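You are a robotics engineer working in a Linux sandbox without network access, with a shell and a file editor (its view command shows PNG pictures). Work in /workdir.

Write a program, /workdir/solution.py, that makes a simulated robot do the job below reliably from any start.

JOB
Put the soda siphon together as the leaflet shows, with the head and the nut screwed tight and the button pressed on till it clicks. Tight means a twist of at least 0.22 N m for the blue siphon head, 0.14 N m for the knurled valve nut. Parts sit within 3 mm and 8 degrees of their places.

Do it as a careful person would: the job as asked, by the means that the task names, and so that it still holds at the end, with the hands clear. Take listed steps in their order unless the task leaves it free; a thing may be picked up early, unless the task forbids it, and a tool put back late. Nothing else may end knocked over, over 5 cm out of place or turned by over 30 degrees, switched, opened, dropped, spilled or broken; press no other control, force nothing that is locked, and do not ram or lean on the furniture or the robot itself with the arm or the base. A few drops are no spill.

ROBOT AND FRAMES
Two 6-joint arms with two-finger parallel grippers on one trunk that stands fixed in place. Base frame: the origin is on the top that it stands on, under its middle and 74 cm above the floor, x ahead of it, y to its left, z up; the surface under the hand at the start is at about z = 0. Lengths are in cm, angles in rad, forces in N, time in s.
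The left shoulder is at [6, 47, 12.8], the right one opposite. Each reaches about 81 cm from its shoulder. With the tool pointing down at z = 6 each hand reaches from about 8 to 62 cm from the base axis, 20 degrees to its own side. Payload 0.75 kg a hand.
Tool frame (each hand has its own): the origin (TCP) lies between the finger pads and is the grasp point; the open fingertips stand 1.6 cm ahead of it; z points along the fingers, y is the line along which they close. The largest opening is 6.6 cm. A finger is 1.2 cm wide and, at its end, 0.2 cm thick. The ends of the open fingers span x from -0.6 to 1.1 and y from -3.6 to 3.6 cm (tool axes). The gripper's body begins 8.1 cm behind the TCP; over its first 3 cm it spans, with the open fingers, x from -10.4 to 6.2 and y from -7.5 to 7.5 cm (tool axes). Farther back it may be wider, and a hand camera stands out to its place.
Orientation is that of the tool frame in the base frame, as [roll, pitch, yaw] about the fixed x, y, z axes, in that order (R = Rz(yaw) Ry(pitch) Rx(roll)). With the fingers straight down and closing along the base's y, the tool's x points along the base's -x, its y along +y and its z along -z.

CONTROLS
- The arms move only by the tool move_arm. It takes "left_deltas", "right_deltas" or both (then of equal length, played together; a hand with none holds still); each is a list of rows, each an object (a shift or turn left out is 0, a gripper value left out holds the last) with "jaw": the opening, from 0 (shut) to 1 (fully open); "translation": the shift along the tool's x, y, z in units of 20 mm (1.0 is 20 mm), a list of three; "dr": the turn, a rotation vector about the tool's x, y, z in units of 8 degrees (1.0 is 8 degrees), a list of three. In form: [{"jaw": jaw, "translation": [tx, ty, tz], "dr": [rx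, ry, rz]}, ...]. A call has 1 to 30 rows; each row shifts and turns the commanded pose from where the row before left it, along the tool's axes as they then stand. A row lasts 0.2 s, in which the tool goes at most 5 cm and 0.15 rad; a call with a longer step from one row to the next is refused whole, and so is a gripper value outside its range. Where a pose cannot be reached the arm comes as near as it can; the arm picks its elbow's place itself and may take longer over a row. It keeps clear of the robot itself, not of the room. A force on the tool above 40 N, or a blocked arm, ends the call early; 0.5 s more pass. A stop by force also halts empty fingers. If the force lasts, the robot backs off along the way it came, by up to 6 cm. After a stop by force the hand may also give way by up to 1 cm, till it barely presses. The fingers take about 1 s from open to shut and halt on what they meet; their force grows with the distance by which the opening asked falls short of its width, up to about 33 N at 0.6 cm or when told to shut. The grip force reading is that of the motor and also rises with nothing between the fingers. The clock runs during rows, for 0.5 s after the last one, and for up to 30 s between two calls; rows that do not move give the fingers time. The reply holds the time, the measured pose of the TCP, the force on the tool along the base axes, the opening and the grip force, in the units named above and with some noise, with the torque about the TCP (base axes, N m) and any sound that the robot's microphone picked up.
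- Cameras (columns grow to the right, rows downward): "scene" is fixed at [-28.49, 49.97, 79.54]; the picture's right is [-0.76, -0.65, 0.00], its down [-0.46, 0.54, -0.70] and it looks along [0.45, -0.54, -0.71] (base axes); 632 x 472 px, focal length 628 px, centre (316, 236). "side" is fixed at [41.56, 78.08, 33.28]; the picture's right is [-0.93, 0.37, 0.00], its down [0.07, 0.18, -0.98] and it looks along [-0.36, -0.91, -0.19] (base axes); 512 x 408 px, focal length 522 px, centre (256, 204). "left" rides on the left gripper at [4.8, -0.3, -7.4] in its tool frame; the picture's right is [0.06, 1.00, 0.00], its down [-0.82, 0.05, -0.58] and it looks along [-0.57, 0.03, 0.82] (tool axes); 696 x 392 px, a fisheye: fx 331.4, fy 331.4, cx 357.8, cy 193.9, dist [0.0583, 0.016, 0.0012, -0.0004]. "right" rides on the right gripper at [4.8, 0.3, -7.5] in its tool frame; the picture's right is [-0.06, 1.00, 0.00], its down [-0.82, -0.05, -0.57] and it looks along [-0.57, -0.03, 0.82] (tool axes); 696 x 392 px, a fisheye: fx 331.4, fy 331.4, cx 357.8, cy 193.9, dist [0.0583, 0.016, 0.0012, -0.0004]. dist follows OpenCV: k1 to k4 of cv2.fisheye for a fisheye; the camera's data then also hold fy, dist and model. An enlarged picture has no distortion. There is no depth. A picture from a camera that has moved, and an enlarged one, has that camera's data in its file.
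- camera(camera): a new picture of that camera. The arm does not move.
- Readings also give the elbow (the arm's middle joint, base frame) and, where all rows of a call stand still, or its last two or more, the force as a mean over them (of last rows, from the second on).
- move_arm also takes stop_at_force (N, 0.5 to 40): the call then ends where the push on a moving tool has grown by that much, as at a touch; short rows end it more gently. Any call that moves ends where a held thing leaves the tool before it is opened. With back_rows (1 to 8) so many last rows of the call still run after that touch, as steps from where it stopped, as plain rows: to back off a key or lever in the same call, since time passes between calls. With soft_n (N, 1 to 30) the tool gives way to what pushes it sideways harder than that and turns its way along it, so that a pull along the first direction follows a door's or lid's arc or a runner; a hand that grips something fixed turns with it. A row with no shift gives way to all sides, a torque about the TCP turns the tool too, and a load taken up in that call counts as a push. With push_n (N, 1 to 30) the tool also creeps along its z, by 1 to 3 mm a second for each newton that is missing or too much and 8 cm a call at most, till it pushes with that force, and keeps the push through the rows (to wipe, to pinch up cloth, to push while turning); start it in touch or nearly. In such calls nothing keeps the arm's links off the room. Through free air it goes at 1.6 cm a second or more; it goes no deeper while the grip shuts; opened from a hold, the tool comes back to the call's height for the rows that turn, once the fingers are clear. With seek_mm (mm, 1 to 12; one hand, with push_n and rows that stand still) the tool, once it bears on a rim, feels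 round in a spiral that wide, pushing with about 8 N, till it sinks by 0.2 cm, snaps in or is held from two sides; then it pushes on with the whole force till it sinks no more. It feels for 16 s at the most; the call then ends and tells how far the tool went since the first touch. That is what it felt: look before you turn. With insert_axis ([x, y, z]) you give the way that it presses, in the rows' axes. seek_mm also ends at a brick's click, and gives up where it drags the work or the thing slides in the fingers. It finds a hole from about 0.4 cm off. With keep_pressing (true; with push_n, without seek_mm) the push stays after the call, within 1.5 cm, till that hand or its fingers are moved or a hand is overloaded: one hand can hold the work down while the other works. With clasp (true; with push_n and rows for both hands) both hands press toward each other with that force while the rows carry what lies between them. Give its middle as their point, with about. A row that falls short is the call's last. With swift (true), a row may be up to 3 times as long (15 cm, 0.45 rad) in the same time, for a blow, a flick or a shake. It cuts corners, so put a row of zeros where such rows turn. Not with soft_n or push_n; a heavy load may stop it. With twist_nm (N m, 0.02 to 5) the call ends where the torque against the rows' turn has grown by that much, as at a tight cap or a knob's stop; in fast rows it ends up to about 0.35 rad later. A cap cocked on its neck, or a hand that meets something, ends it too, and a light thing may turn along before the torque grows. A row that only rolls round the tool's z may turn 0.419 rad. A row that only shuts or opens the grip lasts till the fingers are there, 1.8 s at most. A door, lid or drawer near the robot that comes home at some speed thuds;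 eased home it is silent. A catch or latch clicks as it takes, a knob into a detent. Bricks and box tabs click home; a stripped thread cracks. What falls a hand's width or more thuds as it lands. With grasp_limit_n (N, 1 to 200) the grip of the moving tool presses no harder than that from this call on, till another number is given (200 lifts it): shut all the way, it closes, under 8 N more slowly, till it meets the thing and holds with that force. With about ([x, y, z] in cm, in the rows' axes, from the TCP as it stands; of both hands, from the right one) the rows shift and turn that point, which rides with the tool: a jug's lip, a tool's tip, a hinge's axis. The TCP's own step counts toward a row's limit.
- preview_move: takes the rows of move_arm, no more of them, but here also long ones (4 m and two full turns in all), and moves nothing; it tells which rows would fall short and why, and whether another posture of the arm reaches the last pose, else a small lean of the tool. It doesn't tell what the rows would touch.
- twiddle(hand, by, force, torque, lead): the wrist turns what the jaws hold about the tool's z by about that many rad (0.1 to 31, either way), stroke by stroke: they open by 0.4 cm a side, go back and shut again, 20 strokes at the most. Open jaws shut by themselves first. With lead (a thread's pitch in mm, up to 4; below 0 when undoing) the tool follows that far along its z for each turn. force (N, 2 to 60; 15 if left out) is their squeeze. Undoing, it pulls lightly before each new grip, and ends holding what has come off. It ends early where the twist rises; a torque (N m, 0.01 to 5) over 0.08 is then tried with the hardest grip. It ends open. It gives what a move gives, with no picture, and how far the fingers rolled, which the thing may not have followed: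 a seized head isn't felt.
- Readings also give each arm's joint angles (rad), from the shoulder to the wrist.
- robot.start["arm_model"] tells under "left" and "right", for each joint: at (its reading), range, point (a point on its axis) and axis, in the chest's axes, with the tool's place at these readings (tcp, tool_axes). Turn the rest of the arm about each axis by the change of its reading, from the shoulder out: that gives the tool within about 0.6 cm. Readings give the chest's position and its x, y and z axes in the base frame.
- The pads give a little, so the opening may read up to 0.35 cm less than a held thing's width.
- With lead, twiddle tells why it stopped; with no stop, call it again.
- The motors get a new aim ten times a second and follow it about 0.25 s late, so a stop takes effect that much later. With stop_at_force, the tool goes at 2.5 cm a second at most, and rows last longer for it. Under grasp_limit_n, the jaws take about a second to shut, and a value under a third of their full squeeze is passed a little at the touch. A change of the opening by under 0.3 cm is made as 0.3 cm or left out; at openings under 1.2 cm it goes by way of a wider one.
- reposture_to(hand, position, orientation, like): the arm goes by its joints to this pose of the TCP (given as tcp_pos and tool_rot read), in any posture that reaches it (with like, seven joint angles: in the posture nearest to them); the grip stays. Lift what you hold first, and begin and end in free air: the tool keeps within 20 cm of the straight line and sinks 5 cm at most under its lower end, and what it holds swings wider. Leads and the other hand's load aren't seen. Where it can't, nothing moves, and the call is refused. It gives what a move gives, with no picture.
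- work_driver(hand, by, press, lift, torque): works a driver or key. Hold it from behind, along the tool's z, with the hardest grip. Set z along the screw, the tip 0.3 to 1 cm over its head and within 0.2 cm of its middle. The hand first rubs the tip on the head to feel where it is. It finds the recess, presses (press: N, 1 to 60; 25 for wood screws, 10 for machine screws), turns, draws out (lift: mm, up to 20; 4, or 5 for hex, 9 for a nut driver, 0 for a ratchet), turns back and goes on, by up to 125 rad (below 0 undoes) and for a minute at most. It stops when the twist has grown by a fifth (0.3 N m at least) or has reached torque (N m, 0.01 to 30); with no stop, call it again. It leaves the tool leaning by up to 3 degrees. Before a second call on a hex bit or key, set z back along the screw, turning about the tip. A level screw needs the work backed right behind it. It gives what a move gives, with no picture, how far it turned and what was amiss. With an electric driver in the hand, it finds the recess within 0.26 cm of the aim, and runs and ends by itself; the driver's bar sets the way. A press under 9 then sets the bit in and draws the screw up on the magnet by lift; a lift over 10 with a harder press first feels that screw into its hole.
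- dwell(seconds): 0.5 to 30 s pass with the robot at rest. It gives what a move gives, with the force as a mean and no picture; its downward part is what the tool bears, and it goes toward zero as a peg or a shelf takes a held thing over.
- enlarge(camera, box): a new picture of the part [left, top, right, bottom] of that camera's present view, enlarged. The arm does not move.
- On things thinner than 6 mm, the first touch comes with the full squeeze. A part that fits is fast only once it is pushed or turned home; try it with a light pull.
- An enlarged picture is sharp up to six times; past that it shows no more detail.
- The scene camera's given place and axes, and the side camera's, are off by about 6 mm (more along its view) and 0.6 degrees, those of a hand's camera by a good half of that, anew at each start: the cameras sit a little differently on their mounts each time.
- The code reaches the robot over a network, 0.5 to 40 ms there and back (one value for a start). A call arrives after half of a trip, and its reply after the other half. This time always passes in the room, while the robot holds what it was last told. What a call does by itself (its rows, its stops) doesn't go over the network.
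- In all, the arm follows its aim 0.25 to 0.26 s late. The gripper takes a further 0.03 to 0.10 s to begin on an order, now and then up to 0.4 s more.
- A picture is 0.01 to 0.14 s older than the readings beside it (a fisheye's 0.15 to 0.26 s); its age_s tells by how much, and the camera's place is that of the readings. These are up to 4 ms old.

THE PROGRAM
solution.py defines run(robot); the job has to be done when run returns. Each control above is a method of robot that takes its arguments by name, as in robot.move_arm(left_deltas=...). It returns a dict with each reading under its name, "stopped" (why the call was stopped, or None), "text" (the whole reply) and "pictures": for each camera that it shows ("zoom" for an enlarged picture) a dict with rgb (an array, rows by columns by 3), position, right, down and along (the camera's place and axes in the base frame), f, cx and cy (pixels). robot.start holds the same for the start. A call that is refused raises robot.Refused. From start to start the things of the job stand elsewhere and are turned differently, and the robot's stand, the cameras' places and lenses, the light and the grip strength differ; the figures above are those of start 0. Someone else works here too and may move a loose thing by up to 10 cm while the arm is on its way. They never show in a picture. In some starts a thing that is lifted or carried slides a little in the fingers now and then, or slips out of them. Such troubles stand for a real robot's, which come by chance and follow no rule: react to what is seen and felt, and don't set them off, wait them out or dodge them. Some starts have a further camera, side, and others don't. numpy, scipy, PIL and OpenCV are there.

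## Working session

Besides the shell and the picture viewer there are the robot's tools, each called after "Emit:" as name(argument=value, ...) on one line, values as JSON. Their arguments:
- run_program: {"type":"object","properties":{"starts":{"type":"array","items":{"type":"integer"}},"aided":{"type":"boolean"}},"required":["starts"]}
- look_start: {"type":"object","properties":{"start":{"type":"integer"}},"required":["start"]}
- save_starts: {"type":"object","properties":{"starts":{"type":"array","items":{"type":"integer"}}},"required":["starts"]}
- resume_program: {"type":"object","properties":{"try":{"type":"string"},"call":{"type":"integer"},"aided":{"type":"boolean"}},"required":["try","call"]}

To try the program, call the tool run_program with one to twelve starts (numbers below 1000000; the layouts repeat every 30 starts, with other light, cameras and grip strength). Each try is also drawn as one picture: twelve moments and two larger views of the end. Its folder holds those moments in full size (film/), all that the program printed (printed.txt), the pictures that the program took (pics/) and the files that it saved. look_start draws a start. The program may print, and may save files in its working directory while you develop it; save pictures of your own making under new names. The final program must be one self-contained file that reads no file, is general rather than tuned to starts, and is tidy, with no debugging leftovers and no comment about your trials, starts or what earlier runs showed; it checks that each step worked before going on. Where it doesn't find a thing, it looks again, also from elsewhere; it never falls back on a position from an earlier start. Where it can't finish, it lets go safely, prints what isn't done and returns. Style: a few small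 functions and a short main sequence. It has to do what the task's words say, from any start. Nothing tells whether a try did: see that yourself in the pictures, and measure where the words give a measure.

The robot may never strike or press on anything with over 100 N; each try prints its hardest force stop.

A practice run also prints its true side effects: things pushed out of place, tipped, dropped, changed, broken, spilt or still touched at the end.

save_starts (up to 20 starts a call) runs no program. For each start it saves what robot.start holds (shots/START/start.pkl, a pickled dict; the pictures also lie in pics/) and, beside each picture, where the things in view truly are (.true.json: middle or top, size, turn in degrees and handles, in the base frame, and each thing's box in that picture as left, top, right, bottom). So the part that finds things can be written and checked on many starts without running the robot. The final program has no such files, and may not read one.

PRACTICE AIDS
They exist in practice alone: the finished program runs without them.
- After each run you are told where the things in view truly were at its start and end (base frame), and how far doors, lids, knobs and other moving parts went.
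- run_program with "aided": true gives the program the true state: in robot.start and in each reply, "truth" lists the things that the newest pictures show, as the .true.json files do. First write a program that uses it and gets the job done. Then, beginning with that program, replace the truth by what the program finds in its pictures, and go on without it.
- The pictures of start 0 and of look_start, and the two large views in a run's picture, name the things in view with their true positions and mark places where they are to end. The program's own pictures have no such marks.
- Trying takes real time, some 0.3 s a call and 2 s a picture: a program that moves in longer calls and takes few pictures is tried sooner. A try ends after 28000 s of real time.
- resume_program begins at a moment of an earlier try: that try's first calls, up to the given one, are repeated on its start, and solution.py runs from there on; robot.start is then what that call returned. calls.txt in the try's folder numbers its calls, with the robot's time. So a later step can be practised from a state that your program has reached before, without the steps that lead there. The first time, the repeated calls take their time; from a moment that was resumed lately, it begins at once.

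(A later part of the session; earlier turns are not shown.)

```bash
cd /workdir; ls; wc -l src/*.py; cat b.sh; cat ed.py
```

```text
L.sh
__pycache__
b.sh
ba.py
calls.py
design.py
dev
ed.py
fitk.py
fitl.py
mont.py
off.py
pics
prof.py
runs
shots
solution.py
src
src_v1
start0
t1.py
t10.py
t11.py
t12.py
t13.py
t14.py
t2.py
t3.py
t4.py
t5.py
t6.py
t7.py
t8.py
t9.py
v
  158 src/01_kinematics.py
  219 src/02_arm.py
   72 src/03_view.py
   92 src/04_calibrate.py
  253 src/05_shapes.py
   65 src/06_finding.py
  111 src/07_routes.py
  406 src/08_handling.py
  230 src/09_fitting.py
   24 src/10_main.py
 1630 total
#!/bin/bash
# dev build: src/0*.py + harness + experiment
cd /workdir; cat src/[01]*.py dev/harness.py "$@" > solution.py; python3 -m py_compile solution.py
def sub(f,a,b):
    f='/workdir/src/'+f; import glob; f=glob.glob(f+'*')[0]
    s=open(f).read(); assert s.count(a)==1,(f,a,s.count(a)); open(f,'w').write(s.replace(a,b))
def between(f,a,b,new):
    "replace from the start of a up to the start of b"
    import glob; f=glob.glob('/workdir/src/'+f+'*')[0]
    s=open(f).read(); assert s.count(a)==1,(f,a,s.count(a)); i=s.index(a); j=len(s) if b is None else s.index(b,i+1); open(f,'w').write(s[:i]+new+s[j:])
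```

```bash
cd /workdir; cat src/01_kinematics.py src/02_arm.py src/03_view.py
```

```text
"""Assembles a soda siphon: dip tube, seal, head, valve pin, nut and button, in the leaflet's order.

Lengths are in cm, angles in rad, forces in N. Poses are (position, rotation matrix) in the base frame.
"""
import copy
import itertools

import cv2
import numpy as np
from scipy import ndimage
from scipy.spatial.transform import Rotation

UP = np.array([0.0, 0.0, 1.0])


class Trouble(Exception):
    """A step did not work out."""


# ---------------------------------------------------------------- kinematics

SHOULDER = {"left": np.array([6.0, 47.0, 12.8]), "right": np.array([6.0, -47.0, 12.8])}
HANDED = {"left": -1, "right": 1}
JOINT_LOW = np.array([-2.96, -1.75, 0.3, -2.96, -1.75, -2.96])
JOINT_HIGH = np.array([2.96, 1.17, 2.9, 2.96, 2.16, 2.96])


def turn(vector):
    return cv2.Rodrigues(np.asarray(vector, float))[0]


def turn_vector(R):
    return Rotation.from_matrix(R).as_rotvec()


def about_y(angle):
    c, s = np.cos(angle), np.sin(angle)
    return np.array([[c, 0, s], [0, 1, 0], [-s, 0, c]])


def about_z(angle):
    c, s = np.cos(angle), np.sin(angle)
    return np.array([[c, -s, 0], [s, c, 0], [0, 0, 1]])


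def unit(v):
    return v / np.linalg.norm(v, axis=-1, keepdims=True)


def wrap(angle):
    return (angle + np.pi) % (2 * np.pi) - np.pi


def bearing(v):
    return np.arctan2(v[1], v[0])


def at_height(p, z):
    return np.array([p[0], p[1], z])


def apart(a, b):
    """The distance as seen from above."""
    return np.hypot(a[0] - b[0], a[1] - b[1])


def circle(axis, count):
    """Directions evenly spread round an axis."""
    across = unit(np.cross(axis, [0.3, 0.5, 0.1]))
    return np.array([turn(axis * angle) @ across for angle in np.arange(count) * 2 * np.pi / count])


def pointing(heading, lean=0.0):
    """Fingers down, the camera looking toward `heading`; `lean` tips the fingers that way too."""
    return about_z(heading) @ about_y(np.pi - lean)


def chain(side, q):
    """The tool's pose, and a point on and the direction of each joint's axis."""
    s, shoulder = HANDED[side], SHOULDER[side]
    waist = about_z(s * q[0])
    elbow = shoulder + waist @ about_y(q[1]) @ [6.0, 0.0, 30.0]
    forearm = waist @ about_y(q[1] + q[2])
    wrist = elbow + 30.0 * forearm[:, 2]
    rolled = forearm @ about_z(s * q[3])
    R = rolled @ about_y(q[4]) @ about_z(s * q[5])
    points = np.array([shoulder, shoulder, elbow, wrist, wrist, wrist])
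    axes = np.array([s * UP, waist[:, 1], waist[:, 1], s * forearm[:, 2], rolled[:, 1], s * R[:, 2]])
    return wrist + 20.0 * R[:, 2], R, points, axes


def forward(side, q):
    return chain(side, q)[:2]


def jacobian(side, q, point=None):
    """The shift of a point on the tool (the TCP if left out) and the tool's turn, for each joint."""
    p, _, points, axes = chain(side, q)
    return np.hstack([np.cross(axes, (p if point is None else point) - points), axes]).T


def inverse(side, p, R, near=None):
    """The joint angles for a pose, with the wrist as in `near`; None where the arm is too short."""
    s, upper, crook = HANDED[side], np.hypot(6.0, 30.0), np.arctan2(6.0, 30.0)
    w = p - 20.0 * R[:, 2] - SHOULDER[side]
    cosine = (w @ w - upper ** 2 - 900.0) / (60.0 * upper)
    if abs(cosine) > 1:
        return None
    bend = np.arccos(cosine)
    lift = np.arctan2(np.hypot(w[0], w[1]), w[2]) - np.arctan2(30 * np.sin(bend), upper + 30 * cosine) - crook
    M = (about_z(bearing(w)) @ about_y(lift + bend + crook)).T @ R
    q = np.array([s * bearing(w), lift, bend + crook, s * np.arctan2(M[1, 2], M[0, 2]),
                  np.arccos(np.clip(M[2, 2], -1, 1)), s * np.arctan2(M[2, 1], -M[2, 0])])
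    if abs(wrap(q[3] - (0.0 if near is None else near[3]))) > np.pi / 2:
        q[3:] = wrap(q[3] + np.pi), -q[4], wrap(q[5] + np.pi)
    return q


def within_limits(q, margin=0.0):
    return q is not None and bool(np.all(q > JOINT_LOW + margin) and np.all(q < JOINT_HIGH - margin))


def posture(side, p, R):
    """The joint angles for a pose, if it is comfortably within reach and the wrist is well bent."""
    q = inverse(side, p, R)
    return q if within_limits(q, 0.04) and q[4] > 0.3 and q[2] > 0.6 else None


def stance(side, p, R):
    """A pose with the fingers closing level, as bearing and distance from the shoulder, height, swivel and lean."""
    out, heading = p - SHOULDER[side], bearing(R[:, 1]) - np.pi / 2
    lean = np.arctan2(R[:2, 2] @ [np.cos(heading), np.sin(heading)], -R[2, 2])
    return np.array([bearing(out), np.hypot(out[0], out[1]), p[2], wrap(heading - bearing(out)), lean])


def stance_pose(side, numbers):
    direction, distance, z, swivel, lean = numbers
    return at_height(SHOULDER[side], z) + distance * about_z(direction)[:, 0], pointing(direction + swivel, lean)


def gravity_torque(side, q):
    _, R, points, axes = chain(side, q)
    weights = [(7.85, (points[1] + points[2]) / 2, 1), (7.85, (points[2] + points[3]) / 2, 2),
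               (8.8, points[3] + R @ [-1.0, 0.0, 8.0], 5)]
    torque = np.zeros(6)
    for weight, centre, last in weights:
        arms = np.cross(centre - points[:last + 1], -UP)
        torque[:last + 1] += weight * np.sum(arms * axes[:last + 1], axis=1) / 100
    return torque


def eased(steps):
    """Fractions of a move, row by row, that start and end slowly; `steps` rows would do at full speed."""
    n = int(np.ceil(steps)) + (3 if steps > 1 else 1)
    speed = np.minimum(np.minimum(np.arange(1, n + 1) / 2, np.arange(n, 0, -1) / 3), 1.0)
    return np.cumsum(speed) / speed.sum()


# ---------------------------------------------------------------- the arms

OPEN = 6.6
STIFFNESS = np.array([43.0, 265.0, 227.0, 10.0, 37.0, 10.4])  # of the joints, N m / rad
FIRMNESS = 22.0  # of a hand that presses down, N / cm


class Arm:
    """One arm. Joint angles and poses are the true ones: the readings plus the calibrated offsets."""

    def __init__(self, robot, side):
        self.robot, self.side = robot, side
        self.offsets = np.zeros(6)
        self.mount = np.zeros(6)  # the camera's shift and turn on its mount, tool axes
        self.way = np.zeros(6)  # which way each joint last went
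        self.held = None  # the part in the hand, in the tool's frame
        self.source = None  # where that part was taken from, and how the tool was turned there
        self.load = 0.0  # the downward force on the hand
        self.wall = 54.5  # how far out to its side the arm may go
        self.heard = ""
        self.note(robot.start)
        self.goal = self.q
        self.aim = self.q  # what the motors are told

    def note(self, reply):
        self.reply = reply
        R = Rotation.from_euler("xyz", reply[self.side + "_tool_rot"]).as_matrix()
        near = np.delete(reply[self.side + "_joint angles"], 2)
        self.read = inverse(self.side, np.array(reply[self.side + "_tcp_pos"]), R, near)
        if self.read is None or np.abs(self.read - near).max() > 0.02:
            self.read = near
        self.opening = reply[self.side + "_opening"]
        self.strain = np.linalg.norm(reply[self.side + "_force"])
        self.torque = -R[:, 2] @ reply[self.side + "_moment"]
        self.heard += reply.get("heard") or ""

    def order(self, control, **arguments):
        try:
            self.note(control(**arguments))
        except self.robot.Refused as refusal:
            raise Trouble(f"the {self.side} arm refused a move: {refusal}") from None

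    @property
    def q(self):
        return self.read + self.offsets

    @property
    def pose(self):
        return forward(self.side, self.q)

    @property
    def push(self):
        """The force with which the hand presses down, going by how far it stays above its goal."""
        return FIRMNESS * (self.pose[0][2] - forward(self.side, self.goal)[0][2])

    @property
    def carried(self):
        """The part in the hand, in the base frame."""
        return self.held.moved(*self.pose[::-1])

    def recalibrate(self, offsets, mount):
        self.aim, self.goal = self.aim + offsets - self.offsets, self.goal + offsets - self.offsets
        self.offsets, self.mount = offsets, mount

    def lag(self, q, push=0.0):
        """How far the aim has to lie beyond a joint's goal: against sag or for a push, and against friction each way."""
        g = gravity_torque(self.side, q)
        carried = jacobian(self.side, q)[2] * (self.load - push) / 100 / STIFFNESS
        sag = np.array([0, -2.8 * g[1] - 2, -7, 0, -6 * g[4], 0]) / 1000 + carried
        return sag, np.array([3.5, 9.5 + abs(g[1]), 8.5, 3, 5, 3.5]) / 1000

    def reposture(self, aim):
        """Tells the motors an absolute aim, which makes it known again after a stop."""
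        p, R = forward(self.side, aim - self.offsets)
        self.order(self.robot.reposture_to, hand=self.side, position=p.tolist(),
                   orientation=Rotation.from_matrix(R).as_euler("xyz").tolist(),
                   like=np.insert(aim - self.offsets, 2, 0.0).tolist())
        self.aim = aim

    def rows(self, aims):
        """The rows of move_arm that lead through these aims."""
        rows, (p0, R0) = [], forward(self.side, self.aim - self.offsets)
        for aim in aims:
            p1, R1 = forward(self.side, aim - self.offsets)
            rows.append({"translation": (R0.T @ (p1 - p0) / 2).tolist(),
                         "dr": (np.degrees(turn_vector(R0.T @ R1)) / 8).tolist()})
            p0, R0 = p1, R1
        return rows

    def send(self, aims, width=None):
        """Moves through the aims, a row each, or more where a row would be too long."""
        steps, aims = zip([self.aim, *aims], aims), []
        for a, b in steps:
            (p0, R0), (p1, R1) = forward(self.side, a - self.offsets), forward(self.side, b - self.offsets)
            count = int(max(np.linalg.norm(p1 - p0) / 4.5, np.linalg.norm(turn_vector(R0.T @ R1)) / 0.144)) + 1
            aims.extend(np.linspace(a, b, count + 1)[1:])
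        for first in range(0, len(aims), 30):
            part = aims[first:first + 30]
            rows = self.rows(part)
            if width is not None:
                rows[0]["jaw"] = float(np.clip(width / OPEN, 0, 1))
            self.order(self.robot.move_arm, **{self.side + "_deltas": rows})
            self.aim = part[-1]
            if self.reply["stopped"]:
                self.aim = self.goal = self.q
                raise Trouble(f"the {self.side} arm was stopped: {self.reply['stopped']}")

    def follow(self, path, width=None):
        """Goes along a path of joint angles, leading each joint by its lag."""
        aims, turned_at = [], self.q
        for q in path:
            ahead = q - turned_at
            self.way = np.where(np.abs(ahead) > 0.0015, np.sign(ahead), self.way)
            turned_at = np.where(ahead * self.way > 0, q, turned_at)
            sag, friction = self.lag(q)
            aims.append(q + sag + self.way * friction)
        self.goal = path[-1]
        self.send(aims, width)

    def swing_path(self, start, end, pace=1.0):
        reach = np.linalg.norm(forward(self.side, end)[0] - forward(self.side, start)[0])
        change = np.abs(end - start)
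        steps = max(reach / 2.5, (change[0] + abs(sum((end - start)[[1, 2, 4]])) + change[3] + change[5]) / 0.115,
                    change[:3].max() / 0.055) / pace
        return [start + (end - start) * f for f in eased(steps)]

    def line_path(self, start, p, R, speed=8.0):
        """A straight way for the tool, at `speed` cm/s; None if the joints don't allow it."""
        p0, R0 = forward(self.side, start)
        swivel = turn_vector(R0.T @ R)
        path = [start]
        for f in eased(max(np.linalg.norm(p - p0) / (0.2 * speed), np.linalg.norm(swivel) / 0.1)):
            q = inverse(self.side, p0 + (p - p0) * f, R0 @ turn(swivel * f), path[-1])
            if not within_limits(q, -0.03) or np.abs(q - path[-1]).max() > 0.5:
                return None
            path.append(q)
        return path[1:]

    def line(self, p, R=None, speed=8.0, width=None):
        path = self.line_path(self.goal, p, forward(self.side, self.goal)[1] if R is None else R, speed)
        if path is None:
            raise Trouble(f"the {self.side} arm can't reach {np.round(p, 1)}")
        self.follow(path, width)

    def settle(self, tolerance=0.04, tries=6):
        """Nudges the joints that friction has left off their goal, till the tool is within the tolerance."""
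        for _ in range(tries):
            miss = self.goal - self.q
            twist = jacobian(self.side, self.q) @ miss
            if np.linalg.norm(twist[:3]) < tolerance and np.linalg.norm(twist[3:]) < max(0.012, tolerance / 10):
                break
            sag, friction = self.lag(self.goal)
            now, off = self.aim - self.q, np.abs(miss) > 0.0009
            edge = sag + 0.8 * np.sign(miss) * friction
            lead = np.where(miss > 0, np.maximum(now, edge), np.minimum(now, edge))
            aim = np.where(off, self.goal + np.clip(lead, sag - 3 * friction, sag + 3 * friction), self.aim)
            self.way = np.where(off, np.sign(miss), self.way)
            self.send([(self.aim + aim) / 2, aim])
        return np.linalg.norm(forward(self.side, self.goal)[0] - self.pose[0])

    def press(self, force, floor=0.0):
        """Goes straight down till the hand stands and bears this force; False if the TCP gets to the floor first."""
        p, sunk = forward(self.side, self.goal)[0], 0.0
        for _ in range(30):
            z = self.pose[0][2]
            if z < floor:
                break
            if sunk < 0.1 and self.push > force - 1.5 or self.strain > 35:
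                return True
            p = p - np.clip((force - self.push) / FIRMNESS, 0.1, 0.4) * UP
            self.line(p, speed=4)
            sunk = z - self.pose[0][2]
            log(f"[{P.n}] press {force} z {self.pose[0][2]:.2f} e {self.pose[0] - p} push {self.push:.0f} F {self.reply[self.side + '_force']}")
        return False

    def bear_down(self, force, path):
        """Pushes down with a force all along a path. Only the elbow is led against its friction, so that the hand
        does not pull sideways."""
        self.goal, self.way = path[-1], np.eye(6)[2]
        lags = [self.lag(q, force) for q in path]
        self.send([q + sag + self.way * friction for q, (sag, friction) in zip(path, lags)])

    def shove(self, force):
        """Pushes on what the hand bears on with this force, till it sinks no more."""
        for _ in range(5):
            z = self.pose[0][2]
            self.bear_down(force, [self.q] * 2)
            log(f"[{P.n}] shove {force} p {self.pose[0]} F {self.reply[self.side + '_force']}")
            if self.pose[0][2] > z - 0.08:
                break

    def ease_off(self):
        """Takes the push and the twist off the hand, where it is."""
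        self.load, self.goal = 0.0, self.q
        self.send([self.goal + self.lag(self.goal)[0]])

    def jaws(self, width):
        """Opens or shuts the fingers to a width, waits for them, and returns the opening."""
        self.send([self.aim] * 4, width)
        return self.opening

    def look(self):
        self.wide = View(self.robot.camera(camera=self.side)["pictures"][self.side], self)
        return self.wide

    def zoom(self, point, span):
        """An enlarged picture that shows a ball `span` wide round a point; None if that is out of view."""
        lens = self.wide
        lens.read = self.read
        lens.place(self.offsets, self.mount)
        (u, v), (height, width) = lens.project(point), lens.rgb.shape[:2]
        if not (0 < u < width and 0 < v < height):
            return None
        half = np.clip(lens.focal[0] * span / 2 / np.linalg.norm(point - lens.c), height / 12, height / 2)
        u, v = np.clip(u, half, width - half), np.clip(v, half, height - half)
        box = [int(np.ceil(u - half)), int(np.ceil(v - half)), int(u + half), int(v + half)]
        return View(self.robot.enlarge(camera=self.side, box=box)["pictures"]["zoom"], self)


# ---------------------------------------------------------------- pictures

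class View:
    """A picture and the true pose of its camera."""

    def __init__(self, picture, arm=None):
        self.picture, self.arm, self.rgb = picture, arm, np.asarray(picture["rgb"])
        self.fisheye = picture.get("model") == "fisheye"
        self.focal = np.array([picture["f"], picture.get("fy", picture["f"])])
        self.middle = np.array([picture["cx"], picture["cy"]])
        u, _, vt = np.linalg.svd(np.array([picture["right"], picture["down"], picture["along"]]).T)
        self.c, self.R = np.array(picture["position"], float), u @ vt
        if arm is not None:
            self.read = arm.read
            p, R = forward(arm.side, arm.read)
            self.on_tool = R.T @ (self.c - p), R.T @ self.R
            self.place(arm.offsets, arm.mount)

    def place(self, offsets, mount):
        self.q = self.read + offsets
        self.tool = p, R = forward(self.arm.side, self.q)
        self.c, self.R = p + R @ (self.on_tool[0] + mount[:3]), R @ turn(mount[3:]) @ self.on_tool[1]

    def stretch(self, angle):
        k, a2 = self.picture["dist"], angle * angle
        return 1 + a2 * (k[0] + a2 * (k[1] + a2 * (k[2] + a2 * k[3])))

    def project(self, points):
        X = (np.asarray(points) - self.c) @ self.R
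        if self.fisheye:
            radius = np.hypot(X[..., 0], X[..., 1]) + 1e-9
            angle = np.minimum(np.arctan2(radius, X[..., 2]), 1.6)
            scale = angle * self.stretch(angle) / radius
        else:
            scale = 1 / np.maximum(X[..., 2], 1e-3)
        return self.middle + self.focal * X[..., :2] * scale[..., None]

    def rays(self, pixels):
        xy = (np.asarray(pixels, float) - self.middle) / self.focal
        radius = np.linalg.norm(xy, axis=-1, keepdims=True) + 1e-9
        angle = np.arctan(radius)
        if self.fisheye:
            for _ in range(8):
                angle = radius / self.stretch(angle)
        return np.concatenate([xy / radius * np.sin(angle), np.cos(angle)], axis=-1) @ self.R.T

    def ground(self, pixels, z=0.0):
        """Where the rays through these pixels meet the level z."""
        rays = self.rays(pixels)
        return self.c + rays * (z - self.c[2]) / rays[..., 2:]

    def sample(self, image, points):
        """The image's values at a grid of points in space; 0 outside the picture."""
        uv = self.project(points).astype(np.float32)
        return cv2.remap(image, uv[..., 0], uv[..., 1], cv2.INTER_LINEAR)


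class Plan:
    """A grid over the table, as seen from above."""

    def __init__(self, cell, low=(-14.0, -48.0), high=(52.0, 48.0)):
        self.cell, self.low = cell, np.array(low)
        self.x, self.y = np.meshgrid(np.arange(low[0], high[0], cell), np.arange(low[1], high[1], cell))

    def level(self, z):
        return np.stack([self.x, self.y, np.full_like(self.x, z)], axis=-1)

    def points(self, cells, z=0.0):
        xy = self.low + np.asarray(cells, float) * self.cell
        return np.concatenate([xy, np.full_like(xy[..., :1], z)], axis=-1)
```

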